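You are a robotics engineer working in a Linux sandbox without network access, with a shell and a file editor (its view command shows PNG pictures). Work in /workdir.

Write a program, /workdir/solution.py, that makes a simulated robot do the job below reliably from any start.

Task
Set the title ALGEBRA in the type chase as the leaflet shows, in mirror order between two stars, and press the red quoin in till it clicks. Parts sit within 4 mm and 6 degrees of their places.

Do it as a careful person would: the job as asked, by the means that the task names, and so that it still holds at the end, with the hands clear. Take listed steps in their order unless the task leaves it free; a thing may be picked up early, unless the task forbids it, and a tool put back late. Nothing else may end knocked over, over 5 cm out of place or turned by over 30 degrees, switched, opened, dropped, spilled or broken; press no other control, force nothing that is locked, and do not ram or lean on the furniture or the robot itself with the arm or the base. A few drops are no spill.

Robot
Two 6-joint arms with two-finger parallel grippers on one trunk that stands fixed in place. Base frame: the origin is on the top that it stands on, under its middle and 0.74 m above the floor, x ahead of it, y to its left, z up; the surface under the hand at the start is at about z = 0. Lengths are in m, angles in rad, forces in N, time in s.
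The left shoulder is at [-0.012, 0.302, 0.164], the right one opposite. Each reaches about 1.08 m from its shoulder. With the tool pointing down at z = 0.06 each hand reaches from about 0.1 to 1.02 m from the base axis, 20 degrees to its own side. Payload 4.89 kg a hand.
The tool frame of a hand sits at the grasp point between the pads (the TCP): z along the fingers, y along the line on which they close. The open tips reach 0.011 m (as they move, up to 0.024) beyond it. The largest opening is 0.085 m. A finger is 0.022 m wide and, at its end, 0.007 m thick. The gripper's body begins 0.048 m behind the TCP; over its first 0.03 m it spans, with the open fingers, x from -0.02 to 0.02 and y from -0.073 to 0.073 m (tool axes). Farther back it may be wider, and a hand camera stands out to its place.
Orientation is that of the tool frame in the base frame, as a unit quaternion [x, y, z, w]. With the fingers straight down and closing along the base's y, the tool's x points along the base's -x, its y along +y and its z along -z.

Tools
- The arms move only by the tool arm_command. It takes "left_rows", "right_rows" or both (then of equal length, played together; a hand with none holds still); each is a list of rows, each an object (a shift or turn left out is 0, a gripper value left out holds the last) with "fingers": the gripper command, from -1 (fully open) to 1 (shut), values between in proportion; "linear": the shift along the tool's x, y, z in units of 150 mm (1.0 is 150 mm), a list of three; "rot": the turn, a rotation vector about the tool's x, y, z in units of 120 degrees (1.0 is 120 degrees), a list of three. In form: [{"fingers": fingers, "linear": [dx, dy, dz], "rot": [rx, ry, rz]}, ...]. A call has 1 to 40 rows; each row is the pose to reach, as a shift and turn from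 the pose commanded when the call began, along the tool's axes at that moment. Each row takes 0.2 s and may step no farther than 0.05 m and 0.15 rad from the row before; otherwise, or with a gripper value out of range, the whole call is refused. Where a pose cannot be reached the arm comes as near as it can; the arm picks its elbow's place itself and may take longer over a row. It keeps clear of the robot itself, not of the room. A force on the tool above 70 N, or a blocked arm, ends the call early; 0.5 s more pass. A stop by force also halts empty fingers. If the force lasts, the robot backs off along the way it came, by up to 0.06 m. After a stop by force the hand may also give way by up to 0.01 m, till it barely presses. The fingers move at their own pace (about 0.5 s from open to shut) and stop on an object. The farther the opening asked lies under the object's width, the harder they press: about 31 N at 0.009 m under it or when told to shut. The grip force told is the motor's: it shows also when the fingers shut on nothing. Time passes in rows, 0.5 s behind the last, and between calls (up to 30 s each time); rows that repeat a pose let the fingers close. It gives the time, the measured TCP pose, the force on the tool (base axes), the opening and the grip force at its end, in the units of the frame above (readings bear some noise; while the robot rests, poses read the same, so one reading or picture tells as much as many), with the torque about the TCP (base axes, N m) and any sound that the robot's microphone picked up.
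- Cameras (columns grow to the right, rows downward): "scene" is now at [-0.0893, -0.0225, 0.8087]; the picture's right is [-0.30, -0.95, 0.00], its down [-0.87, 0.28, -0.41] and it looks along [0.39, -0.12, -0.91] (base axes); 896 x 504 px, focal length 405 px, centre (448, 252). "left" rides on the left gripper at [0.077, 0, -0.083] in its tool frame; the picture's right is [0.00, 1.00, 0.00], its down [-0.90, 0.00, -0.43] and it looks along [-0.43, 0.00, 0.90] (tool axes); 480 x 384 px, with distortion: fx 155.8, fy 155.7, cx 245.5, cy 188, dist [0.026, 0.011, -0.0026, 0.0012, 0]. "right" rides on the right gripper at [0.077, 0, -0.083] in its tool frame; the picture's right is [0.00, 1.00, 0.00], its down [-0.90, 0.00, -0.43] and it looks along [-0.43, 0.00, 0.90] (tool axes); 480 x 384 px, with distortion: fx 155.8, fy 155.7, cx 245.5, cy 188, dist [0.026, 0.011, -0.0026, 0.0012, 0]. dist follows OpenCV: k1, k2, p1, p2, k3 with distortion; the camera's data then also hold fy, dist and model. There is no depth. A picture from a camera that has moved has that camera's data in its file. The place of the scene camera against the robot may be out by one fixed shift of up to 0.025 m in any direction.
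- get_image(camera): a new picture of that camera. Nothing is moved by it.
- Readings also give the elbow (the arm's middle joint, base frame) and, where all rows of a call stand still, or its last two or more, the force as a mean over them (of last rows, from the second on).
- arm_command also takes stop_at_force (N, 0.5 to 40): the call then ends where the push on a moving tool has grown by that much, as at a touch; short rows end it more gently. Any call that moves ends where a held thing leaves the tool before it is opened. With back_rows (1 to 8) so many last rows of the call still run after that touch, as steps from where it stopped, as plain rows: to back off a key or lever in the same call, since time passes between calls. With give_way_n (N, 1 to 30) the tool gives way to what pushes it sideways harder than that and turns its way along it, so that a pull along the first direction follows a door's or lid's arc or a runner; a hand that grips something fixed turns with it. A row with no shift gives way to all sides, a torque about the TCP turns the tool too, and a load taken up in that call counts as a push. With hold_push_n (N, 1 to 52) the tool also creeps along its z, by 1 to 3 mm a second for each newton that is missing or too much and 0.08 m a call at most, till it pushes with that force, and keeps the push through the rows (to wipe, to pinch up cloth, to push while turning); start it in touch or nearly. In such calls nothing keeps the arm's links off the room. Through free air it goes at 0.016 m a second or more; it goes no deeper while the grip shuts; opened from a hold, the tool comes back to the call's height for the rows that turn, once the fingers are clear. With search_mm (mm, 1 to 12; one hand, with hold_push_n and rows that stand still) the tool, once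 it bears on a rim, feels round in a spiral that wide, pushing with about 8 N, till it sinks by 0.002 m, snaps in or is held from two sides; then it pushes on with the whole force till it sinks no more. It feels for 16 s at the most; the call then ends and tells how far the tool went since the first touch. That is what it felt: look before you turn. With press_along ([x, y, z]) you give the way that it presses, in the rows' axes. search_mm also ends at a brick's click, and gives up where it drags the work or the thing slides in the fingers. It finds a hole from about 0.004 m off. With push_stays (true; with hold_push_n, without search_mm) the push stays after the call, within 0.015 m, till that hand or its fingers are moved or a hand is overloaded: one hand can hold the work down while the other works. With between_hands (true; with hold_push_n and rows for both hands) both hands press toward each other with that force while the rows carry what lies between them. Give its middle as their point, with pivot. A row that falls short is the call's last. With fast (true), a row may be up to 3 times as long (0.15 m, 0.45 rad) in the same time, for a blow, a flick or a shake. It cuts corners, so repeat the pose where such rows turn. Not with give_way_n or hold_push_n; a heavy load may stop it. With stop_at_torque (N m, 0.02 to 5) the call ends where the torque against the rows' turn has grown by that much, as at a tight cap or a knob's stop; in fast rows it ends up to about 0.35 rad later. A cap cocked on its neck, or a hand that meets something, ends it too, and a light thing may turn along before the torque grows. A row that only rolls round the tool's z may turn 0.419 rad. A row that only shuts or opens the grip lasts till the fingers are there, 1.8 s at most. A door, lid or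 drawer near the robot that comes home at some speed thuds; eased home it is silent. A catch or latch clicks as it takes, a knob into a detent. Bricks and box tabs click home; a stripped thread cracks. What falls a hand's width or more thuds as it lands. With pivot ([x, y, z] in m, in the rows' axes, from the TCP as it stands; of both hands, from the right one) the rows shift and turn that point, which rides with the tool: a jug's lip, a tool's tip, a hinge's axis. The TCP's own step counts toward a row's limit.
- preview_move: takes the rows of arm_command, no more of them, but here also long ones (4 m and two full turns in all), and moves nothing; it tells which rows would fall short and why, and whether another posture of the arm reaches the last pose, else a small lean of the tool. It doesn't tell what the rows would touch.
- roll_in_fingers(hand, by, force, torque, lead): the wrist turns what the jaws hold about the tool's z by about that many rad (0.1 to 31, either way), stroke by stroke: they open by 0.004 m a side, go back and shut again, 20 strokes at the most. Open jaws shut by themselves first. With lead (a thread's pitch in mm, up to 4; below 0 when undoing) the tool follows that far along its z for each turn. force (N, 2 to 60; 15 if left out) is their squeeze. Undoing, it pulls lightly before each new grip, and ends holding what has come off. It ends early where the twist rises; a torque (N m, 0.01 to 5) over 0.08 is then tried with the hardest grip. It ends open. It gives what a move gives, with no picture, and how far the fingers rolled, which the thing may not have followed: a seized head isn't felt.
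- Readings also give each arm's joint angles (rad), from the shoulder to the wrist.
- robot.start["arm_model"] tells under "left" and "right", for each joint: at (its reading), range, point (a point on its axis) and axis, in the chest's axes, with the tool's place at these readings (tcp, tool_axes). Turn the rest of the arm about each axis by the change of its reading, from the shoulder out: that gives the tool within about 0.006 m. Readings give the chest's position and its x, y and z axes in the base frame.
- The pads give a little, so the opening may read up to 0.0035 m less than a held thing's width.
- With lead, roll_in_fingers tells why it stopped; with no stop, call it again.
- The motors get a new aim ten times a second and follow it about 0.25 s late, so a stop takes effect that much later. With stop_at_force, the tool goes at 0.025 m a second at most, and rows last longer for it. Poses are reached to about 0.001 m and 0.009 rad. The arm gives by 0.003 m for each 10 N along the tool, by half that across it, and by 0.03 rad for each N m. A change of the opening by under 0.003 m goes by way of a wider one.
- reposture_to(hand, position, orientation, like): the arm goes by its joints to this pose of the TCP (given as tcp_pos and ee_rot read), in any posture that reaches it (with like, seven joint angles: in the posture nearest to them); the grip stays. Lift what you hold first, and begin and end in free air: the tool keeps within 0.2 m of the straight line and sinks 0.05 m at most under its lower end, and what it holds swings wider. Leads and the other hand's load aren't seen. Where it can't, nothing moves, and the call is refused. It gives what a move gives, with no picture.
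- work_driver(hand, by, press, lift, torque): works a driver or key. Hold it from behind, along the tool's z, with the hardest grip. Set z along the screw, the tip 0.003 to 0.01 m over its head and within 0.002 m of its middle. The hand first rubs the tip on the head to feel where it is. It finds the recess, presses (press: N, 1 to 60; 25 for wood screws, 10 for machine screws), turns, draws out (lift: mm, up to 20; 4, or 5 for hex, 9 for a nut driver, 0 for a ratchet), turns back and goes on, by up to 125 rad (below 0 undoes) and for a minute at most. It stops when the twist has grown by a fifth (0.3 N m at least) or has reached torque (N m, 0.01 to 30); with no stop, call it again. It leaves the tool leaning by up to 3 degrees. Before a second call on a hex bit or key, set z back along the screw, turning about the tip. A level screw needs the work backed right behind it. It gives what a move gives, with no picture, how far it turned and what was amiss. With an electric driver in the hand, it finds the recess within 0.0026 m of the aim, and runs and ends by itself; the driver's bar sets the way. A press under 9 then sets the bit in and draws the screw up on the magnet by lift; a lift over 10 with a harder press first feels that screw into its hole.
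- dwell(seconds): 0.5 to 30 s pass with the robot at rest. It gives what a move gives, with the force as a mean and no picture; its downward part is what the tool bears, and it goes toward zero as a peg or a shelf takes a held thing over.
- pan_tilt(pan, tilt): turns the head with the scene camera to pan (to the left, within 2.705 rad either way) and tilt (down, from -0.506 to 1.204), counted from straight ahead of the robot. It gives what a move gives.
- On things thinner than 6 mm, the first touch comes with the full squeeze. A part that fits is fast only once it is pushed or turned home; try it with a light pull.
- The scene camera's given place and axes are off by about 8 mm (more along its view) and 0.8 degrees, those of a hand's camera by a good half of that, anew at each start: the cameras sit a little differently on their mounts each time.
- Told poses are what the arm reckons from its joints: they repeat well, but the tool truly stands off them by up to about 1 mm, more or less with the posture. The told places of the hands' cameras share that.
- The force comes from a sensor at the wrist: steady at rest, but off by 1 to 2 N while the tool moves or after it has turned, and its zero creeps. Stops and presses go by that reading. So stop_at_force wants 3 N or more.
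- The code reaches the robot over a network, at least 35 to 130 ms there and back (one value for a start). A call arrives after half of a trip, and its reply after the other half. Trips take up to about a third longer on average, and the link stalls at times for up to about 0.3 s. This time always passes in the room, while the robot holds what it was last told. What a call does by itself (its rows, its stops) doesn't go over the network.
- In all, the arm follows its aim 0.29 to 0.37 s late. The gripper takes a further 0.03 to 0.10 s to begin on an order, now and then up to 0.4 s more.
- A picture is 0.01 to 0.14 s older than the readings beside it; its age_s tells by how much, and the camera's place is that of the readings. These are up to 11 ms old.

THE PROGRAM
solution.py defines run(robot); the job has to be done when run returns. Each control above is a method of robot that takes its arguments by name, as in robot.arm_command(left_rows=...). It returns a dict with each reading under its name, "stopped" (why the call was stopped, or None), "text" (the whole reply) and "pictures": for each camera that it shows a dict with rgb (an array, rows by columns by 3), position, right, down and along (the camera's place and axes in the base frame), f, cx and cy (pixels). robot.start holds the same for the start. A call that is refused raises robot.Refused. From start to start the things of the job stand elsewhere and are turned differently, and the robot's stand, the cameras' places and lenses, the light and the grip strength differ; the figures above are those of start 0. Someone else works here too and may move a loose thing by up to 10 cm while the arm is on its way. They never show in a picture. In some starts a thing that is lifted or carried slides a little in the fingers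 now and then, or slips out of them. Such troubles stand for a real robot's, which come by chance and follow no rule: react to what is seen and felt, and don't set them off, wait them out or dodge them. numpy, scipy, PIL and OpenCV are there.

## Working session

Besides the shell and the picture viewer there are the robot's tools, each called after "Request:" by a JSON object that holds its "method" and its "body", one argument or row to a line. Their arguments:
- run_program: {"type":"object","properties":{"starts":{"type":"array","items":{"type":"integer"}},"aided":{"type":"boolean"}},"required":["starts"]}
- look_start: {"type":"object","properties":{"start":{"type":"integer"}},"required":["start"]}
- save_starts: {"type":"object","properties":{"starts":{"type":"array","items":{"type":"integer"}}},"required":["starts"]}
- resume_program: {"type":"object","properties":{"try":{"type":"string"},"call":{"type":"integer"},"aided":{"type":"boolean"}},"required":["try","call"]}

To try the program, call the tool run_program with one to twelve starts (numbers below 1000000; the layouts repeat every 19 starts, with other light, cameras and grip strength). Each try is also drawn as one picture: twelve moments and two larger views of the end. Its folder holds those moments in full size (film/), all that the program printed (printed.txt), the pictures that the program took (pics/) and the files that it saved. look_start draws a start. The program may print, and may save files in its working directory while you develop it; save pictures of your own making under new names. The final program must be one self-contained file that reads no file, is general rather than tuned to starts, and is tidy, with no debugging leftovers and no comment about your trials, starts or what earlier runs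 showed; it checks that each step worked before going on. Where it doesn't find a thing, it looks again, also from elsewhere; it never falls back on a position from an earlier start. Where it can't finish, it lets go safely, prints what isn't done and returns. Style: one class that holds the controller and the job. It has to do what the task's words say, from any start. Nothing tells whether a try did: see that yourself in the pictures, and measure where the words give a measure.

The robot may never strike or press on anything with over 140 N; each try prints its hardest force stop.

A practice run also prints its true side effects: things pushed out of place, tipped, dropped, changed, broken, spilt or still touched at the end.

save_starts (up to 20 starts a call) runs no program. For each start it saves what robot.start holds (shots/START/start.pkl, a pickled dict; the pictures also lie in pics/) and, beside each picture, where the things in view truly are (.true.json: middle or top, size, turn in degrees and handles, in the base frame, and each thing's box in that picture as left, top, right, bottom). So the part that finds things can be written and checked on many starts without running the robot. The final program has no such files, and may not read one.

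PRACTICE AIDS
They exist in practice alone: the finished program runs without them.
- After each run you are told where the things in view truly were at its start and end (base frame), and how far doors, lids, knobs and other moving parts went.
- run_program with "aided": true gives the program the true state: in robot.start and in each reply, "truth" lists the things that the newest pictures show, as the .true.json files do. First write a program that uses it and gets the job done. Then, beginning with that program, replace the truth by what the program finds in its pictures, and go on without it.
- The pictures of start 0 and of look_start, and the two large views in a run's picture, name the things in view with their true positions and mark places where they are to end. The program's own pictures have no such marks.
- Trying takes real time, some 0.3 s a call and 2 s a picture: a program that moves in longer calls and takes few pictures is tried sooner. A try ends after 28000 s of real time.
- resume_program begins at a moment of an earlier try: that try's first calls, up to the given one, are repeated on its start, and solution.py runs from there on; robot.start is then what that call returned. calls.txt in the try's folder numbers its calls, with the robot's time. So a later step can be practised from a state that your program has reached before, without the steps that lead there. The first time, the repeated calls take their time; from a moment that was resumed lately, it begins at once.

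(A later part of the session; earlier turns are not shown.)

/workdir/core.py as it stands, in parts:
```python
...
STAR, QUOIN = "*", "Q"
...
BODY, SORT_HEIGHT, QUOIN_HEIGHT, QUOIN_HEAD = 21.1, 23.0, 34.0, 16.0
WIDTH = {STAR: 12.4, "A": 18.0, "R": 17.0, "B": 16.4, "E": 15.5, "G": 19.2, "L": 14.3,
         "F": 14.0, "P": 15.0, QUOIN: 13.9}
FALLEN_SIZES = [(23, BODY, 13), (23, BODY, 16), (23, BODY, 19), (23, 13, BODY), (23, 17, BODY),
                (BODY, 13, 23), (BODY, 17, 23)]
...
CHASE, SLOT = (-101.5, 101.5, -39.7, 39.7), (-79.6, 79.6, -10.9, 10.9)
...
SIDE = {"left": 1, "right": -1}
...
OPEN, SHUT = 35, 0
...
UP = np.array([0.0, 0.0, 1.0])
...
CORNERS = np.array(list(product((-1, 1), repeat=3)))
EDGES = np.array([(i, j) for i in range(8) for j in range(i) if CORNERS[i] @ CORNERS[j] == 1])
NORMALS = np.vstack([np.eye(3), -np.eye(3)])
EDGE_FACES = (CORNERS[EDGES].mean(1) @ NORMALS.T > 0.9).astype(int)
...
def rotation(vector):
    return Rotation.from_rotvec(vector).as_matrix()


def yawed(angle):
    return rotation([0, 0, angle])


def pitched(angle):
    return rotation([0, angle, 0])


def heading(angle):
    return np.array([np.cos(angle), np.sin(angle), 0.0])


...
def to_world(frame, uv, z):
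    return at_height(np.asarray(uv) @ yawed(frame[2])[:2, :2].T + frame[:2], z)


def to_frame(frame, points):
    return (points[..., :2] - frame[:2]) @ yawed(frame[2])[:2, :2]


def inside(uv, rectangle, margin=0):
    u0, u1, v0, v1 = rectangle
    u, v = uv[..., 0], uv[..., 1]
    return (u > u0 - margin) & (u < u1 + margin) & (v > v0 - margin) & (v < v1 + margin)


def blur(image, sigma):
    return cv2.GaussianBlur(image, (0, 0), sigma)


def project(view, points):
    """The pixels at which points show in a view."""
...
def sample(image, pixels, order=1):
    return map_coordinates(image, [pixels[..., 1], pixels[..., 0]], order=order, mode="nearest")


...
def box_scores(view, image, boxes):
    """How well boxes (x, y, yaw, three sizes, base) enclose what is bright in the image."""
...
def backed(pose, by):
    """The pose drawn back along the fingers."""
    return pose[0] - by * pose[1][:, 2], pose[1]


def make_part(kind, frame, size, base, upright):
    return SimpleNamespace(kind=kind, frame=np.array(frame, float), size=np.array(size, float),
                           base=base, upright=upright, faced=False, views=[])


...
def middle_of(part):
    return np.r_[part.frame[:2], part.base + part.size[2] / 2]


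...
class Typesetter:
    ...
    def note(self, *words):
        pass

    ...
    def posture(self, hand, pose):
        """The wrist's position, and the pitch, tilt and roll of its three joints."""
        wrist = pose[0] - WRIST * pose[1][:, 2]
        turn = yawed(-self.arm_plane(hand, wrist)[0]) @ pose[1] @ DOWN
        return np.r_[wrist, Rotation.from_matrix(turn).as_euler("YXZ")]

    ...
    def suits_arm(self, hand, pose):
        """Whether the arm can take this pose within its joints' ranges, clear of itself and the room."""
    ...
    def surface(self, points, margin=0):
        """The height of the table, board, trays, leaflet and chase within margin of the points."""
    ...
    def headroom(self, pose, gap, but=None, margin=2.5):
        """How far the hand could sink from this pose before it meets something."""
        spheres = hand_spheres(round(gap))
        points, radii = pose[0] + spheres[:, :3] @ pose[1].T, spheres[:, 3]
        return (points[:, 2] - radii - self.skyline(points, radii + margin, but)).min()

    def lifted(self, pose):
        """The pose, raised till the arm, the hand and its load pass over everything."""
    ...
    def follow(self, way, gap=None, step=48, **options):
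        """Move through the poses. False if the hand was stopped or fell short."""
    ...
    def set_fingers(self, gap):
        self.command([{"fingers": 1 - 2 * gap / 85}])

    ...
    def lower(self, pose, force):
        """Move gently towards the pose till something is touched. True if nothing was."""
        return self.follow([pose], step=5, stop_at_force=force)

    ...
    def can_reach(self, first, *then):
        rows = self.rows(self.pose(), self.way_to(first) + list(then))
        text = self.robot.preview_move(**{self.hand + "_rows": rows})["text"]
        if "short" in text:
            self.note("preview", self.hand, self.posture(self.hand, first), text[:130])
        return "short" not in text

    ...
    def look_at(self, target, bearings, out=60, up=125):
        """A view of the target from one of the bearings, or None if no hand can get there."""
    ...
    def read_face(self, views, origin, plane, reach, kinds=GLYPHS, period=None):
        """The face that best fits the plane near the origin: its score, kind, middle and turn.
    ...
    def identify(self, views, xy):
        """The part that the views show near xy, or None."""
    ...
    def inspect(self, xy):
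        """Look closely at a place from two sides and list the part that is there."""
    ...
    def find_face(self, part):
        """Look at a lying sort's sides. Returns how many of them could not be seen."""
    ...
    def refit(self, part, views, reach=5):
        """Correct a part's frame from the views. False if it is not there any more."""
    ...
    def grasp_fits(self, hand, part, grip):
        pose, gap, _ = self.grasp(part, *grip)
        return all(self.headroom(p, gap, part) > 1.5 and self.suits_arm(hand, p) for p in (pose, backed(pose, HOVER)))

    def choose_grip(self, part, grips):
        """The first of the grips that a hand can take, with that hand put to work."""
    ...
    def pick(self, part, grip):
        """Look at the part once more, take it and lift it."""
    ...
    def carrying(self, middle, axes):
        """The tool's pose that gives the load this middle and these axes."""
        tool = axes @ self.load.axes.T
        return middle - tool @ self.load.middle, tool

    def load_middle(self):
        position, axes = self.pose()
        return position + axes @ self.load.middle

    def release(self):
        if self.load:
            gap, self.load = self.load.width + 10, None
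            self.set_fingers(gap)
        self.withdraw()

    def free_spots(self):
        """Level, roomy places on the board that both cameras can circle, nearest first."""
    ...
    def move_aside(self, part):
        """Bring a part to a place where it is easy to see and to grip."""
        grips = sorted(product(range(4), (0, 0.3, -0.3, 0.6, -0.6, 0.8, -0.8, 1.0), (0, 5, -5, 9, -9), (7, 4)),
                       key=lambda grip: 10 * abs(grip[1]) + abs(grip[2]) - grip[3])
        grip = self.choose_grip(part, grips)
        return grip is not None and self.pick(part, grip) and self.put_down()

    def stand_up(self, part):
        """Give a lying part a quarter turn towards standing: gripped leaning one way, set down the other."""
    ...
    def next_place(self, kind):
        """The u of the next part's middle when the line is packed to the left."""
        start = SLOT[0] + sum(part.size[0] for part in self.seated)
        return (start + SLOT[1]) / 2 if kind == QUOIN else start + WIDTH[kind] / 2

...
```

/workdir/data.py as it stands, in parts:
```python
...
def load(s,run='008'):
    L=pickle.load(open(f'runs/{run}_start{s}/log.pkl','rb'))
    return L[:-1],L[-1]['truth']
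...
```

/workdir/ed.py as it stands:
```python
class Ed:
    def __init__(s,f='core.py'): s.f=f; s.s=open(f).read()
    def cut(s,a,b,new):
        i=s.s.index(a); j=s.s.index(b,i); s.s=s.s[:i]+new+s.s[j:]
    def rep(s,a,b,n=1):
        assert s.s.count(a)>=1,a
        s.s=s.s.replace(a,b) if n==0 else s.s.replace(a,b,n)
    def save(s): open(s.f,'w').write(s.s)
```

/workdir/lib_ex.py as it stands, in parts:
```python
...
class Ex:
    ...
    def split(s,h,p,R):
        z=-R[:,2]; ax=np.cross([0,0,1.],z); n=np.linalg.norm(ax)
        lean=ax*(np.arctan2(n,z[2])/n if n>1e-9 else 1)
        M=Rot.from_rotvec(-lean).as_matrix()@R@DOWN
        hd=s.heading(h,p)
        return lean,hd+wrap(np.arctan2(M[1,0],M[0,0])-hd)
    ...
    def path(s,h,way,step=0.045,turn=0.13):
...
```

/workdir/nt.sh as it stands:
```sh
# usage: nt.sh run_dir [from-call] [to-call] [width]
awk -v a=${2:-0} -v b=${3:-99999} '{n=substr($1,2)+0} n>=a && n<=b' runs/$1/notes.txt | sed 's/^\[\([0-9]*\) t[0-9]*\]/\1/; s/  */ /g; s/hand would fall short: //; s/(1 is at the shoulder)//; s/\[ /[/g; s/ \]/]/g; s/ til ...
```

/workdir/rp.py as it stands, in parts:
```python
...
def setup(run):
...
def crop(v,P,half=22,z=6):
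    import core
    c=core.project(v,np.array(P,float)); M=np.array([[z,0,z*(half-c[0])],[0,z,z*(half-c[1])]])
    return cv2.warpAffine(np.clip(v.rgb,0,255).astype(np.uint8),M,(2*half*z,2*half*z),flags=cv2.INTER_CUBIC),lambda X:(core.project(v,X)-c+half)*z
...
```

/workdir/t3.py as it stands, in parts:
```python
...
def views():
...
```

View /workdir/v/a.png

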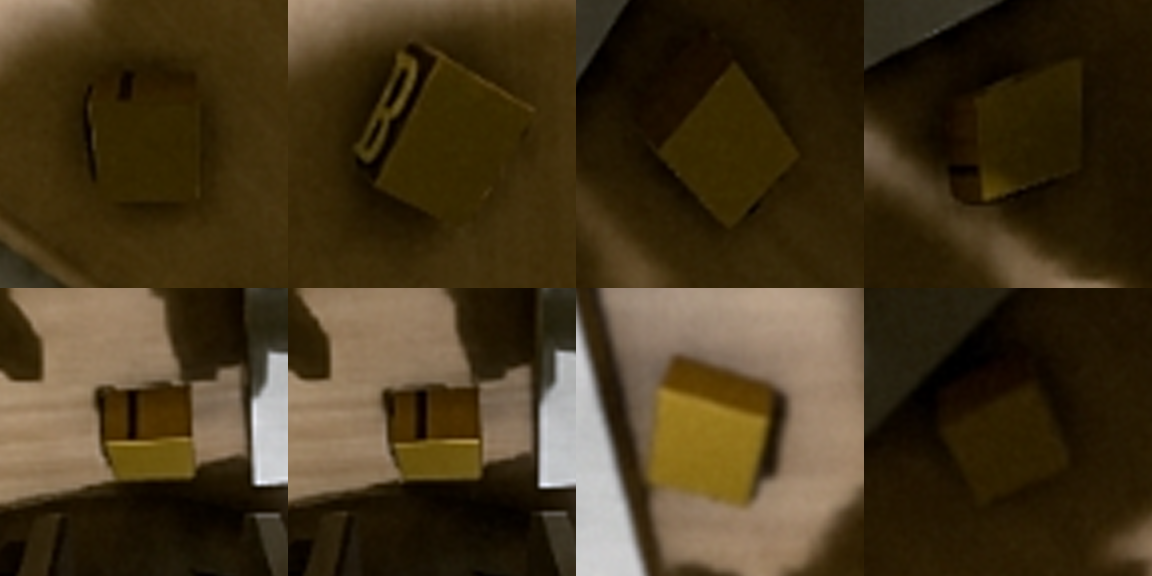

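```bash
cd /workdir && cat > t32.py <<'E'
from rp import *
import core,time
from core import *
t,r,view=setup('015_start4')
G=[(turn, lean, 2.5, 7) for turn, lean in ((2, -0.6), (2, -0.7), (0, 0.95))]
for bx,by in ((257,-77),(257,23),(357,-77),(357,23)):
    t.board=np.array([bx,by,-np.pi/2]); t.chase=np.r_[to_world(t.board,(0,-20),0)[:2],-np.pi/2]
    print(bx,by); t0=time.time()
    for v in range(120,-121,-30):
        s=''
        for u in range(-280,281,40):
            p=to_world(t.board,(u,v),0); z=float(t.surface(p))
            n=0
            for k in range(16):
                part=make_part(None,(p[0],p[1],k*np.pi/8),(23,21.1,16),z,False)
                n+=any(t.grasp_fits(h,part,g) for h in SIDE for g in G)
            d=min(np.linalg.norm(p[:2]-b) for b in t.base.values())
            s+='%2d%s '%(n,'*' if d>400 else ' ')
        print('%4d'%v,s)
    print(time.time()-t0)
E
python3 t32.py
```

```text
257 -77
 120  4   5*  6*  7*  7*  7*  7*  7*  6*  5*  4   3   2   3   4  
  90  6   7   7*  8* 11* 11* 11* 11*  9*  8   7   6   5   5   4  
  60  9  10  10  11*  7* 13* 13* 11* 10  10   5   9   8   7   6  
  30  6   6   7   2*  2*  0*  0*  0*  0   0   1   0   2   2   3  
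   0 11  11  12   3   1* 16* 15* 14  12  11   0   3   7   6   7  
 -30 10  11  12   3   0* 16*  1*  1   1  11   0   2   6   5   6  
 -60  4   5   6   1   1*  0*  0*  0   0   0   1   1   2   1   2  
 -90  0   1   1   1   9  10*  9   9   8   8   7   0   0   0   0  
-120  9  10  11  12  12  12* 14  12  11  10   9   9   7   7   2  
4.863182783126831
257 23
 120  3   3   3   5   5*  7*  7*  7*  7*  7*  7*  6*  5   3   4  
  90  5   5   6   6   8  10* 11* 11* 11* 11* 10*  7*  7   6   5  
  60  8   8   9   9   5  11* 13* 13* 13* 13*  5* 10   9   9   8  
  30  3   3   6   1   1   0   0*  0*  0*  0*  2   0   5   5   5  
   0  6   7  11   3   0  12  14* 16* 16* 14*  0   3  11  11   8  
 -30  5   6  10   2   0  12   1   1*  1* 13   0   3  11  10   6  
 -60  1   2   3   1   1   0   0   0*  0*  0   1   1   5   3   2  
 -90  0   0   0   0   8   8   9  10* 10*  9   8   1   0   0   0  
-120  7   8   9   9  11  11  12  14* 14* 12  12  11  10   9   8  
5.056258678436279
357 -77
 120  7*  7*  7*  7*  7*  7*  7*  7*  7*  7*  7*  7*  7*  5*  6* 
  90  8*  9*  9*  9* 11* 11* 11* 11* 11* 11* 11*  7*  6*  6*  5  
  60 11* 13* 13* 13*  7* 13* 13* 13* 13* 13*  6* 10* 10   9   9  
  30  8   8* 11*  4*  2*  0*  0*  0*  0*  0*  2   1   5   4   6  
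   0 12  13  15*  6*  1* 16* 16* 16* 15* 13   1   4   9   9   9  
 -30 12  13  13   5*  1* 16*  1*  1*  1* 13   1   4  10   9   8  
 -60  5   6   6   1*  2*  0*  0*  0*  0   0   1   1   4   3   3  
 -90  0   0   1   1  10* 12* 11* 10*  8   7   8   0   0   0   0  
-120 11  11  12  13  14* 16* 15* 13  12  11  11  10   9   9   8  
5.176169157028198
357 23
 120  7*  7*  7*  7*  7*  7*  7*  7*  7*  7*  7*  7*  7*  7*  8* 
  90  6*  7*  7*  8* 11* 11* 11* 11* 11* 11* 11*  9*  8*  7*  7* 
  60 10  10  11* 11*  6* 13* 13* 13* 13* 13*  7* 13* 12* 11* 10  
  30  5   7   8   3*  2*  0*  0*  0*  0*  0*  2*  1*  7*  6   8  
   0  9  10  12   4   1* 15* 16* 16* 16* 16*  1*  4* 13  12  12  
 -30  9  10  12   4   1  14*  1*  1*  1* 16*  1*  4  12  12  11  
 -60  3   4   5   1   1   0   0*  0*  0*  0*  2*  1   5   5   5  
 -90  0   0   0   0   9   8  10* 12* 12* 10*  9   1   0   0   0  
-120  8   9  11  11  12  12  13  15* 15* 13* 12  12  11  11   9  
5.015147924423218
```

```bash
cd /workdir && cp core.py core_v2.py && cat > e1.py <<'E'
from ed import Ed
e=Ed()
e.rep('BODY, SORT_HEIGHT, QUOIN_HEIGHT, QUOIN_HEAD = 21.1, 23.0, 34.0, 16.0','BODY, SORT_HEIGHT, QUOIN_HEIGHT, QUOIN_STEM = 21.1, 23.0, 34.0, 18.0')
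e.rep('''                (BODY, 13, 23), (BODY, 17, 23)]
''','''                (BODY, 13, 23), (BODY, 17, 23)]
QUOIN_SIZES = [(WIDTH[QUOIN], BODY, QUOIN_HEIGHT), (QUOIN_HEIGHT, BODY, WIDTH[QUOIN]),
               (QUOIN_HEIGHT, WIDTH[QUOIN], BODY)]
''')
e.rep('''DOWN = np.diag''','''# Grips (turn, lean, shift, spare) from which a lying part can be set down with its x up.
UPENDING_GRIPS = [(turn, lean, 2.5, spare) for spare in (7, 4)
                  for turn, lean in ((2, -0.6), (2, -0.7), (0, 0.95))]
DOWN = np.diag''')
e.rep('''EDGE_FACES = (CORNERS[EDGES].mean(1) @ NORMALS.T > 0.9).astype(int)
''','''EDGE_FACES = (CORNERS[EDGES].mean(1) @ NORMALS.T > 0.9).astype(int)
FACE_MIDDLES = (NORMALS @ CORNERS.T > 0) / 4
''')
e.cut('def box_scores','def match_plan','''def box_scores(view, image, boxes):
    """How well boxes (x, y, yaw, three sizes, base) enclose what is bright in the image.

    Of the quoin only the head counts, which has no face towards the stem.
    """
    cos, sin = np.cos(boxes[:, 2:3]), np.sin(boxes[:, 2:3])
    stem = (boxes[:, 3:6] == QUOIN_HEIGHT) * QUOIN_STEM
    middle, half = np.c_[boxes[:, :2], boxes[:, 6] + boxes[:, 5] / 2], (boxes[:, 3:6] - stem) / 2
    x, y, z = np.moveaxis(CORNERS * half[:, None] + stem[:, None] / 2, -1, 0)
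    corners = project(view, middle[:, None] + np.stack([cos * x - sin * y, sin * x + cos * y, z], -1))
    x, y, z = np.hsplit(view.position - middle, 3)
    eye = np.c_[cos * x + sin * y, cos * y - sin * x, z] - stem / 2
    facing = eye @ NORMALS.T > np.c_[half, np.where(stem, np.inf, half)]
    faces_seen = facing @ EDGE_FACES.T
    start, end = corners[:, EDGES[:, 0]], corners[:, EDGES[:, 1]]
    length = np.linalg.norm(end - start, axis=-1) + 1e-6
    inner = (EDGE_FACES * facing[:, None]) @ (FACE_MIDDLES @ corners)
    out = (end - start)[..., ::-1] * [1, -1] / length[..., None]
    out *= np.sign((out * (start - inner)).sum(-1, keepdims=True))
    on = start[:, :, None] + (end - start)[:, :, None] * np.linspace(0.1, 0.9, 5)[:, None]
    step = sample(image, on - out[:, :, None]) - sample(image, on + out[:, :, None])
    step = np.tanh(step / 0.08).mean(-1)
    gain = length * np.where(faces_seen == 1, step, 0.5 * abs(step) * (faces_seen == 2))
    return gain.sum(1) / (length * (faces_seen == 1)).sum(1).mean()


def fit_box(views, xy, shapes, reach):
    """The brass or red box near xy, of one of the shapes (three sizes, base): (score, box)."""
    red, images = QUOIN_HEIGHT in shapes[0][:3], []
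    for view in views:
        r, g, b = np.moveaxis(blur(view.rgb, 0.7), -1, 0)
        images.append((r - g) / (r + g + 60) if red else (1.5 * g - 0.5 * r - b) / (g + b + 100))

    def scores(boxes):
        return np.mean([box_scores(v, image, boxes) for v, image in zip(views, images)], 0)

    shifts = np.arange(-reach, reach + 0.1, 2.0)
    boxes = np.array([(xy[0] + x, xy[1] + y, turn * np.pi / 12, *shape)
                      for x, y, turn, shape in product(shifts, shifts, range(12 + 12 * red), shapes)])
    random = np.random.default_rng(0)
    for spread in (1, 0.5, 0.25, 0.12):
        boxes = np.repeat(boxes[np.argsort(-scores(boxes))[:12]], 40, 0)
        boxes[1:, :3] += random.normal(size=(len(boxes) - 1, 3)) * [1, 1, 0.12] * spread
    final = scores(boxes)
    return final.max(), boxes[final.argmax()]


''')
e.cut('        stem = QUOIN_HEIGHT - QUOIN_HEAD\n','    def inspect','''        red, quoin = fit_box(views, xy, [(*size, z) for size in QUOIN_SIZES for z in bases], 16)
        brass, box = fit_box(views, xy, [(*size, z) for size in FALLEN_SIZES for z in bases], 10)
        self.note("boxes", red, quoin, brass, box)
        if red > max(0.55, brass):
            return make_part(QUOIN, quoin[:3], quoin[3:6], quoin[6], quoin[5] == QUOIN_HEIGHT)
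        if brass > 0.38:
            return make_part(None, box[:3], box[3:6], box[6], False)
        return None

''')
e.rep('upright=upright, faced=False, views=[])','upright=upright, faced=kind == QUOIN, views=[])')
e.cut('    def find_face','    def refit','''    def find_face(self, part):
        """Look at a lying sort's sides for its face. False if that may be on a side out of sight.

        The sort's x is turned to the face, or else to such a side.
        """
        hidden = []
        for quarter in (0, 2, 1, 3):
            bearing = part.frame[2] + quarter * np.pi / 2
            view = self.look_at(middle_of(part), [bearing], 105, 115)
            if view is None:
                hidden.append(quarter)
                continue
            part.views.append(view)
            plane = np.array([heading(bearing + np.pi / 2), UP])
            face = self.read_face([view], middle_of(part) + heading(bearing) * SORT_HEIGHT / 2, plane, 5,
                                  period=np.pi / 2)
            self.note("side", np.degrees(bearing), face.kind, face.score, face.frame)
            if face.score > 0.68:
                sizes = [(SORT_HEIGHT, BODY, WIDTH[face.kind]), (SORT_HEIGHT, WIDTH[face.kind], BODY)]
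                part.size = np.array(sizes[bool(abs(np.cos(face.turn)) > 0.7)])
                part.kind, part.faced, part.frame[2] = face.kind, True, bearing
                self.refit(part, part.views)
                return True
        if hidden:
            part.frame[2] += hidden[0] * np.pi / 2
            part.size[:2] = np.roll(part.size[:2], hidden[0])
        return not hidden

''')
e.cut('''            found, frame = face.score > 0.58''','''        change = np.r_''','''            found, frame = face.score > 0.52, np.r_[face.middle[:2], part.frame[2] + face.turn]
            score = face.score  #dev
        else:
            score, box = fit_box(views, part.frame[:2], [(*part.size, part.base)], 4)
            found, frame = score > 0.33, box[:3]
''')
e.rep('good < max(12, 0.5 * count)','good < max(6, 0.5 * count)')
e.rep('''        if self.follow([backed(pose, 20)], gap=gap) and self.lower(pose, 8):
            self.set_fingers(SHUT)''','''        if self.follow([backed(pose, 20)], gap=gap):
            self.lower(pose, 8)
        if np.linalg.norm(self.pose()[0] - pose[0]) < 3:
            self.set_fingers(SHUT)''')
e.cut('    def put_down','    def move_aside','''    def can_stand_up(self, part, spot, yaw):
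        """Whether the part could be stood up if it lay at the spot, with about this yaw."""
        placed = [make_part(part.kind, (*spot[:2], yaw + off), part.size, spot[2], False) for off in (-0.2, 0.2)]
        return all(any(self.grasp_fits(hand, each, grip) for hand in SIDE for grip in UPENDING_GRIPS[:3])
                   for each in placed)

    def resting_poses(self, upend):
        """Spots and poses for setting the load down; what stays lying should be easy to stand up."""
        part = self.load.part
        turn, height = (pitched(-np.pi / 2), part.size[0]) if upend else (np.eye(3), part.size[2])
        spots = [spot for spot in self.free_spots() if np.linalg.norm(spot[:2] - part.frame[:2]) > 25]
        for choosy, spot in product((not upend and not part.upright, False), spots[::3][:12]):
            poses = {yaw: self.carrying(spot + height / 2 * UP, yawed(yaw) @ turn)
                     for yaw in np.arange(16) * np.pi / 8}
            yaws = sorted(poses, key=lambda yaw: abs(self.posture(self.hand, poses[yaw])[5]))
            yaws = (yaw for yaw in yaws if self.suits_arm(self.hand, poses[yaw])
                    and self.headroom(poses[yaw], self.load.width + 10) > 1
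                    and (not choosy or self.can_stand_up(part, spot, yaw)))
            yield from ((spot, poses[yaw]) for yaw in islice(yaws, 3))

    def put_down(self, upend=False):
        """Set the load down in a free place, on its former base or with its x up, and look at it."""
        blocked = None
        for spot, (position, axes) in self.resting_poses(upend):
            above = (position + 12 * UP, axes)
            if spot is blocked or not self.can_reach(above, (position, axes)):
                continue
            self.note("put down", spot, upend)
            if self.travel(self.lifted(above)) and self.load:
                self.lower((position - 4 * UP, axes), 4)
            if not self.load:
                break
            self.note("put at", self.pose()[0] - position)
            if np.linalg.norm(self.pose()[0] - position) < 9:
                self.release()
                return self.inspect(spot[:2]) is not None
            blocked = spot
        return False

''')
e.cut('    def stand_up','    # ---- Setting the line','''    def stand_up(self, part):
        """Give a lying part a quarter turn towards standing: gripped leaning one way, set down the other."""
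        if not part.faced:
            if not self.find_face(part):
                return self.move_aside(part)
            if part.kind:
                return True
        grip = self.choose_grip(part, UPENDING_GRIPS)
        if grip is None:
            return self.move_aside(part)
        return self.pick(part, grip) and self.put_down(upend=True)

''')
e.cut('''        parts = sorted((part for part in self.loose if part.kind in (kind, None)),''','''        if not parts:''','''        in_the_way = [part for part in self.loose if inside(to_frame(self.chase, part.frame), SLOT, 24)]
        if in_the_way:
            return self.move_aside(in_the_way[0])
        parts = sorted((part for part in self.loose if part.kind in (kind, None)),
                       key=lambda part: (not part.upright, part.kind is None))
''')
e.rep("turns = (2, 0) if (self.next_place(kind) < 0) == (self.setbacks % 2 == 0) else (0, 2)","turns = (2, 0) if self.next_place(kind) < 0 else (0, 2)")
e.rep('''        if not options and (self.state["stopped"] or "out of reach" in text):
''','''        if not options and (self.state["stopped"] or "out of reach" in text):  #dev
''')
e.rep('''        if "short" in text:
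''','''        if "short" in text:  #dev
''')
e.save()
E
python3 e1.py; cat mk.sh; cat > stress.py <<'E'


# ---- dev stress: deliberate drops
_travel=Typesetter.travel
_rng=np.random.default_rng()
_plan={i:[_rng.choice([0.15,0.5,0.8,1.0])] for i in _rng.choice(9,3,replace=False)}; _plan[9]=[_rng.choice([0.15,0.5]),_rng.choice([0.8,1.0])]
def travel(self,goal):
    todo=_plan.get(len(self.seated))
    if self.load and todo and inside(to_frame(self.chase,goal[0]),SLOT,10):
        f=todo.pop(0); p,a=self.pose()
        tilt=rotation(_rng.uniform(0.1,0.55)*heading(_rng.uniform(0,6.28)))
        pose=self.lifted((p+f*(goal[0]-p),tilt@(a if f<0.6 else goal[1])))
        if not self.suits_arm(self.hand,pose): pose=self.lifted((pose[0],a if f<0.6 else goal[1]))
        _travel(self,pose)
        if self.load:
            self.note('DROP',self.load.part.kind,f,self.load_middle(),to_frame(self.chase,self.load_middle())); self.load=None; self.set_fingers(OPEN)
        return False
    return _travel(self,goal)
Typesetter.travel=travel
E
cat core.py dev.py stress.py > solution.py; python3 -c "import solution"; cat > t33.py <<'E'
from rp import *
import core,time
t,r,view=setup('015_start10')
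vs=[view(118),view(121)]
t.note=print
t0=time.time(); p=t.identify(vs,np.array([318.,-268])); print(time.time()-t0,p.upright)
E
python3 t33.py
```

```text
cat core.py dev.py > solution.py
face [ 318. -268.] * 0.3725976958923892 [ 320.89 -261.99   39.  ] 139.75729673015292
boxes 1.0217540692560565 [ 321.29 -271.85    0.11   13.9    21.1    34.     16.  ] 0.2194302293008611 [ 326.14 -271.16    0.1    23.     21.1    19.     16.  ]
1.7467241287231445 True
```

Request:
{"method": "run_program", "body": {
  "starts": [2,6,8,11],
  "aided": true
}}

```text
start 2: the program ran to its end; ended at 2145 s after 1535 calls; force stops 0; side effects: none; picture: runs/016_start2/film.png
truly, at the start (base frame, m): star ornament middle [0.346, -0.067, 0.024], turned 127.0 degrees; brass a letter middle [0.321, -0.11, 0.024], turned 124.0 degrees; brass b letter middle [0.242, 0.268, 0.028], turned -170.0 degrees; brass e letter middle [0.339, -0.198, 0.024], turned 144.0 degrees; brass g letter middle [0.116, 0.065, 0.024], turned 126.0 degrees; brass l letter middle [0.376, 0.006, 0.024], turned 169.0 degrees; brass a letter middle [0.316, -0.003, 0.024], turned -33.0 degrees; star ornament middle [0.152, 0.312, 0.024], turned -55.0 degrees; quoin middle [0.227, -0.265, 0.033], turned 50.0 degrees; leaflet middle [0.551, 0.02, 0.133], turned -90.0 degrees
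truly, at the end (base frame, m): star ornament middle [0.237, 0.047, 0.032], turned -90.0 degrees; brass a letter middle [0.237, -0.069, 0.032], turned -90.0 degrees; brass r letter middle [0.237, 0.014, 0.032], turned -90.0 degrees; brass b letter middle [0.237, -0.003, 0.032], turned -90.0 degrees; brass e letter middle [0.237, -0.018, 0.032], turned -90.0 degrees; brass g letter middle [0.237, -0.036, 0.032], turned -90.0 degrees; brass l letter middle [0.237, -0.052, 0.032], turned -90.0 degrees; brass a letter middle [0.237, 0.032, 0.032], turned -90.0 degrees; star ornament middle [0.237, -0.084, 0.032], turned -90.0 degrees; quoin middle [0.302, -0.12, 0.029], turned 31.0 degrees; yellow duster middle [0.413, -0.693, 0.024], its own corners [[0.32, -0.665, 0.007], [0.354, -0.715, 0.006], [0.465, -0.772, 0.006], [0.42, -0.592, 0.016]], 25% lying open; brass p letter middle [0.281, -0.197, 0.028], turned -92.0 degrees; rag tray middle [0.287, -0.682, 0.007], turned -90.0 degrees
Not done: still to be set: Q
calls 1535 pics 421 t 2145 cpu 346

start 6: the program ran to its end; ended at 1441 s after 1017 calls; force stops 0; side effects: none; picture: runs/016_start6/film.png
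truly, at the start (base frame, m): star ornament middle [0.454, -0.094, 0.024], turned 66.0 degrees; brass a letter middle [0.398, -0.255, 0.028], turned -129.0 degrees; brass r letter middle [0.37, -0.348, 0.009], turned -27.0 degrees; brass b letter middle [0.451, -0.041, 0.024], turned -177.0 degrees; brass e letter middle [0.261, -0.235, 0.024], turned -3.0 degrees; brass g letter middle [0.241, 0.152, 0.024], turned -173.0 degrees; brass l letter middle [0.451, 0.302, 0.024], turned 97.0 degrees; brass a letter middle [0.404, 0.191, 0.028], turned -99.0 degrees; star ornament middle [0.477, 0.034, 0.024], turned -3.0 degrees; quoin middle [0.313, -0.202, 0.033], turned -90.0 degrees; leaflet middle [0.643, -0.045, 0.133], turned -91.0 degrees; yellow duster middle [0.514, -0.643, 0.024], its own corners [[0.421, -0.615, 0.007], [0.455, -0.665, 0.006], [0.565, -0.721, 0.006], [0.52, -0.542, 0.016]], 25% lying open; brass f letter middle [0.313, 0.193, 0.028], turned -90.0 degrees; type chase middle [0.337, 0.023, 0.021], turned -90.0 degrees; cream work board middle [0.357, 0.023, 0.011], turned -90.0 degrees; rag tray middle [0.387, -0.632, 0.007], turned -90.0 degrees
truly, at the end (base frame, m): star ornament middle [0.337, 0.097, 0.032], turned -90.0 degrees; brass a letter middle [0.337, 0.082, 0.032], turned -90.0 degrees; brass r letter middle [0.337, 0.064, 0.032], turned -91.0 degrees; brass b letter middle [0.337, 0.047, 0.032], turned -90.0 degrees; brass e letter middle [0.337, 0.031, 0.032], turned -90.0 degrees; brass g letter middle [0.337, 0.013, 0.032], turned -90.0 degrees; brass l letter middle [0.393, 0.117, 0.019], turned 131.0 degrees; brass a letter middle [0.407, 0.098, 0.023], turned -74.0 degrees; star ornament middle [0.477, 0.034,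 0.024], turned -3.0 degrees; quoin middle [0.313, -0.202, 0.033], turned -90.0 degrees; yellow duster middle [0.514, -0.643, 0.024], its own corners [[0.421, -0.615, 0.007], [0.455, -0.665, 0.006], [0.565, -0.721, 0.006], [0.52, -0.542, 0.016]], 25% lying open; rag tray middle [0.387, -0.632, 0.007], turned -90.0 degrees; blue paste cloth middle [0.282, -0.62, 0.027], its own corners [[0.344, -0.62, 0.015], [0.302, -0.696, 0.006], [0.351, -0.654, 0.006], [0.242, -0.529, 0.001]], 20% lying open; brass f letter middle [0.313, 0.193, 0.028], turned -90.0 degrees; brass p letter middle [0.381, -0.147, 0.028], turned -92.0 degrees
Not done: still to be set: L A * Q
calls 1017 pics 294 t 1441 cpu 223

start 8: the program ran to its end; ended at 1007 s after 764 calls; force stops 0; side effects: none; picture: runs/016_start8/film.png
truly, at the start (base frame, m): star ornament middle [0.47, -0.402, 0.024], turned -99.0 degrees; brass a letter middle [0.48, -0.081, 0.024], turned -125.0 degrees; brass r letter middle [0.406, -0.444, 0.009], turned 89.0 degrees; brass b letter middle [0.37, 0.252, 0.024], turned -169.0 degrees; brass e letter middle [0.415, -0.058, 0.024], turned 76.0 degrees; brass g letter middle [0.388, 0.109, 0.028], turned -158.0 degrees; brass l letter middle [0.465, -0.201, 0.024], turned -20.0 degrees; brass a letter middle [0.262, 0.249, 0.024], turned -48.0 degrees; star ornament middle [0.452, -0.039, 0.024], turned 14.0 degrees; quoin middle [0.323, -0.263, 0.033], turned -42.0 degrees; leaflet middle [0.631, -0.119, 0.133], turned -90.0 degrees; type chase middle [0.337, -0.077, 0.021], turned -90.0 degrees; cream work board middle [0.357, -0.077, 0.011], turned -90.0 degrees; brass f letter middle [0.313, 0.093, 0.028], turned -90.0 degrees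; brass p letter middle [0.381, -0.247, 0.028], turned -92.0 degrees; blue paste cloth middle [0.282, -0.72, 0.027], its own corners [[0.344, -0.72, 0.015], [0.302, -0.796, 0.006], [0.351, -0.754, 0.006], [0.242, -0.629, 0.001]], 20% lying open
truly, at the end (base frame, m): star ornament middle [0.47, -0.402, 0.024], turned -99.0 degrees; brass a letter middle [0.337, -0.019, 0.032], turned -90.0 degrees; brass r letter middle [0.337, -0.036, 0.032], turned -90.0 degrees; brass b letter middle [0.362, 0.071, 0.031], turned -176.0 degrees; brass e letter middle [0.415, -0.058, 0.024], turned 76.0 degrees; brass g letter middle [0.388, 0.109, 0.028], turned -158.0 degrees; brass l letter middle [0.465, -0.201, 0.024], turned -20.0 degrees; brass a letter middle [0.325, 0.203, 0.027], turned -112.0 degrees; star ornament middle [0.337, -0.003, 0.032], turned -90.0 degrees; quoin middle [0.323, -0.263, 0.033], turned -42.0 degrees; brass p letter middle [0.381, -0.247, 0.028], turned -92.0 degrees; yellow duster middle [0.514, -0.743, 0.024], its own corners [[0.421, -0.715, 0.007], [0.455, -0.765, 0.006], [0.565, -0.821, 0.006], [0.52, -0.642, 0.016]], 25% lying open
Not done: still to be set: B E G L A * Q
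calls 764 pics 224 t 1007 cpu 96

start 11: the program ran to its end; ended at 1191 s after 804 calls; force stops 0; side effects: none; picture: runs/016_start11/film.png
truly, at the start (base frame, m): star ornament middle [0.435, -0.271, 0.024], turned -126.0 degrees; brass a letter middle [0.466, -0.189, 0.024], turned -36.0 degrees; brass r letter middle [0.3, -0.312, 0.024], turned -175.0 degrees; brass b letter middle [0.468, 0.135, 0.024], turned -11.0 degrees; brass e letter middle [0.364, -0.31, 0.024], turned 63.0 degrees; brass g letter middle [0.237, 0.109, 0.024], turned -130.0 degrees; brass l letter middle [0.328, 0.38, 0.007], turned -75.0 degrees; brass a letter middle [0.458, 0.243, 0.024], turned 23.0 degrees; star ornament middle [0.365, 0.189, 0.028], turned 64.0 degrees; quoin middle [0.326, -0.154, 0.033], turned 43.0 degrees; leaflet middle [0.637, 0.06, 0.133], turned -91.0 degrees; brass f letter middle [0.313, 0.193, 0.028], turned -90.0 degrees; cream work board middle [0.357, 0.023, 0.011], turned -90.0 degrees; type chase middle [0.337, 0.023, 0.021], turned -90.0 degrees; brass p letter middle [0.381, -0.147, 0.028], turned -92.0 degrees; yellow duster middle [0.513, -0.643, 0.024], its own corners [[0.42, -0.615, 0.007], [0.454, -0.665, 0.006], [0.565, -0.722, 0.006], [0.52, -0.542, 0.016]], 25% lying open
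truly, at the end (base frame, m): star ornament middle [0.337, -0.035, 0.032], turned -90.0 degrees; brass a letter middle [0.337, 0.081, 0.032], turned -90.0 degrees; brass r letter middle [0.337, 0.064, 0.032], turned -90.0 degrees; brass b letter middle [0.337, 0.047, 0.032], turned -90.0 degrees; brass e letter middle [0.337, 0.031, 0.032], turned -90.0 degrees; brass g letter middle [0.337, 0.014, 0.032], turned -90.0 degrees; brass l letter middle [0.337, -0.003, 0.032], turned -90.0 degrees; brass a letter middle [0.337, -0.02, 0.032], turned -90.0 degrees; star ornament middle [0.337, 0.097, 0.032], turned -90.0 degrees; quoin middle [0.337, -0.05, 0.037], turned -90.0 degrees; yellow duster middle [0.513, -0.643, 0.024], its own corners [[0.42, -0.615, 0.007], [0.454, -0.665, 0.006], [0.565, -0.722, 0.006], [0.52, -0.542, 0.016]], 25% lying open; rag tray middle [0.387, -0.632, 0.007], turned -90.0 degrees; blue paste cloth middle [0.282, -0.62, 0.027], its own corners [[0.343, -0.62, 0.015], [0.302, -0.696, 0.006], [0.351, -0.654, 0.006], [0.242, -0.529, 0.001]], 20% lying open; brass f letter middle [0.313, 0.193, 0.028], turned -90.0 degrees; brass p letter middle [0.381, -0.147, 0.028], turned -92.0 degrees
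Done: the line is set and the quoin has clicked.
calls 804 pics 195 t 1191 cpu 83
```

```bash
cd /workdir; for s in 2 6 8 11; do echo == $s; grep -E "DROP|LOST|SETBACK|STOPPED|no room|no grip|sits" runs/016_start$s/notes.txt | sed 's/ t[0-9]*\]//; s/  */ /g' | awk '/SETBACK/{printf " S%s@%s",$3,substr($1,2); next} /sits/{printf " %s%s",$3,($4=="True"?"+":"-"); next} {printf "\n%s\n", substr($0,1,110)}' ; echo; done
```

```text
== 2
 *+ A+
[201 STOPPED ow: [0.1191, -0.3861, 0.584] right hand out of reach, approached as far as the arm can: row 2 (ro
 R+ B+ E+ G+
[321 DROP L 0.50 [308.15 -17.99 77.98] [-9.75 70.4 ]
 S1@322 L+
[399 DROP A 0.50 [282.74 -98.2 75.47] [72.55 45.44]
 S1@400 A+
[541 DROP * 0.15 [280.7 146.88 75.53] [-172.88 43.61]
 S1@542 *+
[616 DROP Q 0.15 [ 229.24 -239.57 79.6 ] [212.54 -9.05]
 S1@617
[657 DROP Q 0.80 [ 239.1 -120.58 80.88] [93.57 0.99]
 S2@658 S3@723 S4@806 S5@922 S6@1013
[1067 STOPPED ow: [0.058, -0.4048, 0.5889] right hand out of reach, approached as far as the arm can: row 11 (
 S7@1101 S8@1182
[1300 no grip [ 0.05 -0.21 0.1 ] None
 S9@1301
[1340 STOPPED w: [-0.1418, -0.0669, 0.288] right hand out of reach, approached as far as the arm can: row 20 (
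 S10@1380
[1451 STOPPED bow: [0.0531, -0.42, 0.5889] right hand out of reach, approached as far as the arm can: row 13 (

== 6
 *+
[168 DROP A 0.80 [354.44 91.08 78. ] [-67.44 16.9 ]
 S1@169 A+ R+ B+ E+ G+
[332 DROP L 0.50 [394.46 141.14 74.93] [-117.81 56.15]
 S1@333 S2@380 S3@425 S4@465 S5@545 S6@584 S7@623
[754 no grip [ 9.66 3.59 15.58] stopped in row 3 (left hand): the force on the tool changed by as much as was 
 S8@755 S9@895 S10@941
== 8
 *+
[172 LOST A [307.7 203.7 96. ] 0.00

[172 STOPPED stopped in row 8 (left hand): the held thing left the tool; the commanded pose is now the measure
 S1@172 A+ R+
[273 DROP B 0.50 [355.58 92.86 75.7 ] [-169.49 18.23]
 S1@274 S2@319 S3@374 S4@441 S5@539 S6@564 S7@589 S8@614 S9@713 S10@738
== 11
 *+ A+
[185 LOST R [ 317.9 -128.8 99.4] 0.00

[185 STOPPED stopped in row 13 (right hand): the held thing left the tool; the commanded pose is now the measu
 S1@185 R+
[253 DROP B 0.80 [353.04 60.62 78.16] [-38.12 14.8 ]
 S1@254 B+
[327 DROP E 0.15 [ 348.98 -255.24 77.22] [277.63 10.26]
 S1@328
[377 LOST E [ 267.2 -275.4 99.2] 0.00

[377 STOPPED stopped in row 8 (right hand): the held thing left the tool; the commanded pose is now the measur
 S2@377 E+ G+ L+ A+
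[555 DROP * 1.00 [339.79 -33.88 76.86] [56.11 3.29]
 S1@556 *+
[655 DROP Q 0.15 [ 336.8 -128.25 80.68] [150.94 -1.52]
 S1@656
[733 DROP Q 0.80 [334.98 -77.93 82.5 ] [100.61 -3.23]
 S2@734 Q+ Q+
```

```bash
cd /workdir && sh nt.sh 016_start2 657 830 150 | cut -c1-150 | head -40; echo; sh nt.sh 016_start6 332 470 150 | head -36;  echo; sh nt.sh 016_start8 273 400 150 | head -30
```

```text
657 DROP Q 0.80 [239.1 -120.58 80.88] [93.57 0.99]
658 SETBACK 2
683 refind 0.82 [1.5 0. 0.]
683 sightings 281,-197:81 218,145:60 307,-113:52 237,36:26 235,-75:25 237,-1:24 312,279:23 239,-37:21 275,71:18 228,69:17 183,-331:17 182,279:15 315,-
690 face [307. -113.] L 0.41 [315.17 -117.94 35.] 32.30
690 boxes 0.38 [312.01 -113.72 3.65 34. 21.1 13.9 12.] 0.11 [314.89 -118.98 0.56 23. 21.1 19. 12.]
697 face [313. 279.] F 0.40 [308.53 282.9 35.] 268.60
697 boxes 0.22 [322.42 276.65 3.13 34. 21.1 13.9 12.] 0.21 [310.26 277.38 -0.04 23. 21.1 13. 12.]
703 face [275. 71.] L 0.50 [268.96 79.88 35.] 86.05
703 boxes 0.11 [261.43 52.87 3.31 34. 13.9 21.1 30.] 0.12 [279.08 59.84 1.6 23. 13. 21.1 30.]
709 face [229. 69.] L 0.34 [240.74 62.26 53.] 74.20
709 boxes 0.29 [237.82 57.74 4.72 34. 21.1 13.9 30.] 0.20 [237.67 62.63 -0.01 23. 21.1 13. 30.]
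716 face [183. -331.] L 0.36 [196.99 -334.32 35.] 84.54
716 boxes 0.14 [198.6 -335.41 1.56 13.9 21.1 34. 16.] 0.13 [192.78 -333.58 -0.03 23. 17. 21.1 16.]
723 face [183. 279.] L 0.39 [178.08 268.67 39.] 178.29
723 boxes 0.22 [179.61 262.41 0.01 13.9 21.1 34. 16.] 0.16 [188.9 277.17 1.54 23. 21.1 16. 16.]
723 SETBACK 3
748 refind 0.83 [0. 0. 0.]
748 sightings 214,143:92 281,-195:72 297,-119:59 237,-77:33 91,-335:33 92,334:28 239,32:26 239,-11:24 239,-35:24 239,10:23 240,73:22 314,281:19 311,-1
754 face [297. -119.] L 0.38 [295.96 -125.79 35.] 34.24
754 boxes 0.46 [311.83 -114.29 3.64 34. 21.1 13.9 12.] 0.12 [292.91 -127.88 0.14 23. 21.1 19. 12.]
760 face [91. -335.] P 0.34 [100.81 -337.46 23.] 0.45
760 boxes 0.16 [94.63 -343.03 1.52 34. 21.1 13.9 0.] 0.14 [85.93 -325.76 1.37 23. 21.1 19. 0.]
767 face [93. 335.] L 0.14 [86.34 333.65 23.] 315.62
767 boxes 0.13 [105.67 348.72 2.23 13.9 21.1 34. 0.] 0.15 [87.89 335.4 2.95 23. 21.1 13. 0.]
773 face [241. 73.] A 0.36 [235.33 79.36 53.] 288.25
773 boxes 0.24 [238.96 56.57 4.62 34. 21.1 13.9 30.] 0.19 [238.35 69.63 1.49 21.1 17. 23. 30.]
780 face [311. -169.] L 0.49 [311.36 -180.21 35.] 358.61
780 boxes 0.18 [305.42 -182.03 -0.02 13.9 21.1 34. 12.] 0.16 [308.44 -173.59 0.03 23. 21.1 13. 12.]
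786 face [79. 7.] * 0.41 [91.98 3.92 23.] -3.82
786 boxes 0.13 [66.37 -7.4 3.32 13.9 21.1 34. 0.] 0.17 [90.76 6.94 0.01 23. 21.1 19. 0.]
787 preview right [19.52 -184.22 296.69 0.29 -0.65 -1.24] right row 1, 2, 3, 4, 5 (row 1: the arm would meet the robot's body; short by 0.036 m and 0.
793 face [71. -303.] F 0.21 [72.74 -290.41 23.] 15.99
793 boxes 0.14 [89.2 -310.93 -0.2 34. 21.1 13.9 0.] 0.11 [61.24 -303.02 2.31 23. 21.1 16. 0.]
800 face [407. 257.] F 0.33 [410.19 256.59 35.] 181.93
800 boxes 0.16 [407.35 240.22 0.05 34. 21.1 13.9 0.] 0.13 [418.96 248.3 1.67 23. 13. 21.1 0.]
806 face [259. 313.] L 0.64 [248.47 310.31 23.] 267.19
806 boxes 0.17 [255.84 314.88 1.52 13.9 21.1 34. 12.] 0.15 [256.64 323.67 -0.03 23. 21.1 19. 12.]
806 SETBACK 4

332 DROP L 0.50 [394.46 141.14 74.93] [-117.81 56.15]
333 SETBACK 1
358 refind 0.81 [0. 0. 0.]
358 sightings 409,99:131 477,32:80 316,193:76 382,-148:75 312,-204:67 341,15:29 339,85:27 341,123:27 345,39:26 343,57:25 414,335:20 513,52:20 507,-361
365 face [341.89 123.56] F 0.26 [329.73 114.03 53.] 114.45
365 boxes 0.32 [339.07 107.81 4.7 34. 21.1 13.9 30.] 0.15 [339.81 117.79 1.62 23. 21.1 19. 30.]
371 face [414.81 335.25] L 0.35 [404.9 336.65 35.] 268.45
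371 boxes 0.22 [410.79 321.6 1.52 34. 21.1 13.9 12.] 0.21 [404.43 333.26 0.01 23. 13. 21.1 16.]
377 face [513.58 52.81] L 0.38 [527.08 41.52 40.07] -3.59
377 boxes 0.15 [522.75 38.68 4.66 34. 21.1 13.9 17.] 0.22 [520.8 40.71 -0.03 23. 21.1 19. 12.]
380 side 10.14 A 0.93 [-0.26 -1.22 3.15]
380 refit A 0.66 [0.2 -0.37 3.48] | true A off [-1.4 -0.1 0.4] yaw -89 tilt 90
380 SETBACK 2
405 refind 0.80 [1.5 -0. 0.]
405 sightings 409,99:128 393,117:127 479,34:97 380,-146:85 314,-208:62 320,195:57 339,13:31 339,85:27 337,65:23 414,331:17 412,-284:16 466,365:16 375,
412 face [393.86 117.34] L 0.50 [400.01 104.91 35.] 289.88
412 boxes 0.36 [396.52 111.58 2.02 34. 21.1 13.9 12.] 0.84 [394.14 117.11 2.03 23. 21.1 13. 12.] | None true L off [-1.1 -1.1 0.5] yaw -174 tilt 90
415 side 116.22 L 0.53 [-1.5 -4.08 4.68]
418 side 296.22 L 0.63 [-5.12 -0.51 -0.16]
421 side 206.22 G 0.44 [2.61 4.55 1.28]
425 side 386.22 L 0.64 [-5.11 2.86 3.12]
425 SETBACK 3
451 refind 0.80 [0. 0. 0.]
451 sightings 393,117:133 409,99:129 316,193:91 477,34:90 380,-144:79 314,-206:62 339,83:29 339,15:28 476,368:27 339,37:25 337,121:22 410,-120:19 280,
455 side 116.22 L 0.51 [-1.28 -4.32 4.67]
458 side 296.22 L 0.64 [-5.35 -0.48 -0.17]
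461 side 206.22 L 0.46 [1.23 6.3 1.47]
465 side 386.22 L 0.65 [-5.55 2.91 3.11]
465 SETBACK 4

273 DROP B 0.50 [355.58 92.86 75.7] [-169.49 18.23]
274 SETBACK 1
299 refind 0.87 [0. 0. 0.]
299 sightings 416,-58:120 464,-202:116 338,-31:101 260,290:101 361,76:92 311,96:91 469,-400:88 387,112:86 381,-249:84 323,-263:80 339,22:32 510,-46:25
306 face [361.7 76.8] L 0.40 [363.79 75.91 39.] 88.43
306 boxes 0.23 [370.5 69.33 3.18 34. 21.1 13.9 16.] 0.48 [360.68 75.47 1.72 23. 17. 21.1 16.] | None true B off [1.3 -4.5 4.4] yaw 85 tilt 61
309 side 338.53 P 0.32 [3.72 -0.64 0.03]
312 side 248.53 L 0.35 [4.16 -4.93 1.65]
315 side 428.53 L 0.37 [-0.09 -6.3 1.58]
316 PICK left None [258.71 292.89 2.77] (0.0, -0.3, 0.0, 7.0)
319 refit None 0.09 [0.89 8.45 25.83] | true A off [70.3 30.1 -0.5] yaw -93 tilt 90
319 SETBACK 2
345 refind 0.83 [1.5 -0. 0.]
345 sightings 416,-58:120 332,318:103 462,-204:102 359,76:92 381,-247:91 469,-400:88 336,-33:88 336,-11:87 391,108:86 315,94:85 323,-271:79 333,20:31 
352 face [332.64 318.68] L 0.63 [323.11 325.91 23.] 154.87
352 boxes 0.20 [336.56 323.58 2.69 34. 21.1 13.9 0.] 0.57 [330.52 320.88 2.69 23. 21.1 13. 0.] | None true A off [-1.5 2.1 4.5] yaw -88 tilt 90
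355 side 98.61 L 0.64 [4.73 -5.83 5.9]
358 side 278.61 R 0.76 [-0.25 3.38 3.12]
358 refit R 0.41 [0.04 -1.09 1.65] | true B off [1.3 -3.4 4.4] yaw -96 tilt 61
362 side 333.92 L 0.55 [-6.02 5.77 3.01]
366 side 243.92 L 0.49 [-1.81 -0.87 4.67]
370 side 423.92 G 0.61 [-4.94 -5.07 3.13]
371 PICK left None [330.52 320.88 2.69] (0.0, 0.0, 0.0, 7.0)
374 refit None 0.58 [-6.44 4.35 7.82] | true A off [-1.5 2.1 4.5] yaw -88 tilt 90
374 SETBACK 3
399 refind 0.87 [0. 1.5 0.]
399 sightings 416,-56:126 464,-204:115 338,-33:95 315,94:89 328,320:88 323,-267:87 379,-245:86 361,76:86 469,-402:85 389,108:81 410,-220:28 343,22:26 
```

```bash
cd /workdir && cat > mkds.py <<'E'
from rp import *
import core,re,sys
runs=sys.argv[1:]
D=pickle.load(open('box.pkl','rb')) if os.path.exists('box.pkl') else []
D=[d for d in D if d['run'] not in runs]
for run in runs:
    t,r,view=setup(run)
    L=open(f'runs/{run}/notes.txt').read().split('\n'); seen=[]
    for a,b in zip(L,L[1:]):
        if ' face ' in a and ' boxes ' in b:
            n=int(a[1:].split()[0]); xy=np.array(list(map(float,re.findall(r'-?\d+\.\d*',a.split('face')[1])[:2])))
            ks=[k for k in sorted(r.files) if n-9<k<=n][-2:]
            vs=[view(k) for k in ks]
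            vs=[v for v in vs if np.linalg.norm(v.position[:2]-xy)<100]
            if not vs: continue
            T=[x for v in vs for x in v.truth if np.linalg.norm(np.array(x['centre'][:2])*1000-xy)<22]
            T=min(T,key=lambda x:np.linalg.norm(np.array(x['centre'][:2])*1000-xy)) if T else None
            key=np.array(T['centre'][:2])*1000 if T else xy
            if sum(np.linalg.norm(key-s)<5 for s in seen)>=(3 if T else 1): continue
            seen.append(key)
            for v in vs: v.rgb=v.rgb.astype(np.float16); v.truth=None
            D.append(dict(run=run,n=n,xy=xy,views=vs,T=T,board=t.board,chase=t.chase))
pickle.dump(D,open('box.pkl','wb'))
from collections import Counter
print(Counter((None if d['T'] is None else (d['T']['name'][0],round(d['T']['tilt']/15)*15)) for d in D))
E
python3 mkds.py 013_start2 013_start3 013_start4 015_start2 015_start4 015_start5 015_start10 016_start2 016_start6 016_start8 016_start11; ls -la box.pkl; cat > t34.py <<'E'
from rp import *
D=pickle.load(open('box.pkl','rb')); ims=[]
for i,d in enumerate(D):
    if d['T'] and d['T']['tilt']>5:
        for v in (d['views']*2)[:2]:
            v.rgb=255*(np.clip(v.rgb.astype(np.float32),0,255)/255)**0.7
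            im=crop(v,np.array(d['T']['centre'])*1000,28,2)[0]; cv2.putText(im,str(i),(2,12),0,0.4,(0,255,255),1); ims.append(im)
ims+=[np.zeros_like(ims[0])]*(-len(ims)%12)
cv2.imwrite('v/a.png',np.vstack([np.hstack(ims[i:i+12]) for i in range(0,len(ims),12)])[...,::-1])
E
python3 t34.py
```

```text
Counter({None: 83, ('b', 90): 41, ('q', 0): 22, ('b', 60): 3, ('q', 90): 3, ('q', 180): 2, ('s', 90): 2})
-rw-r--r-- 1 agent agent 345258004 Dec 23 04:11 box.pkl
```

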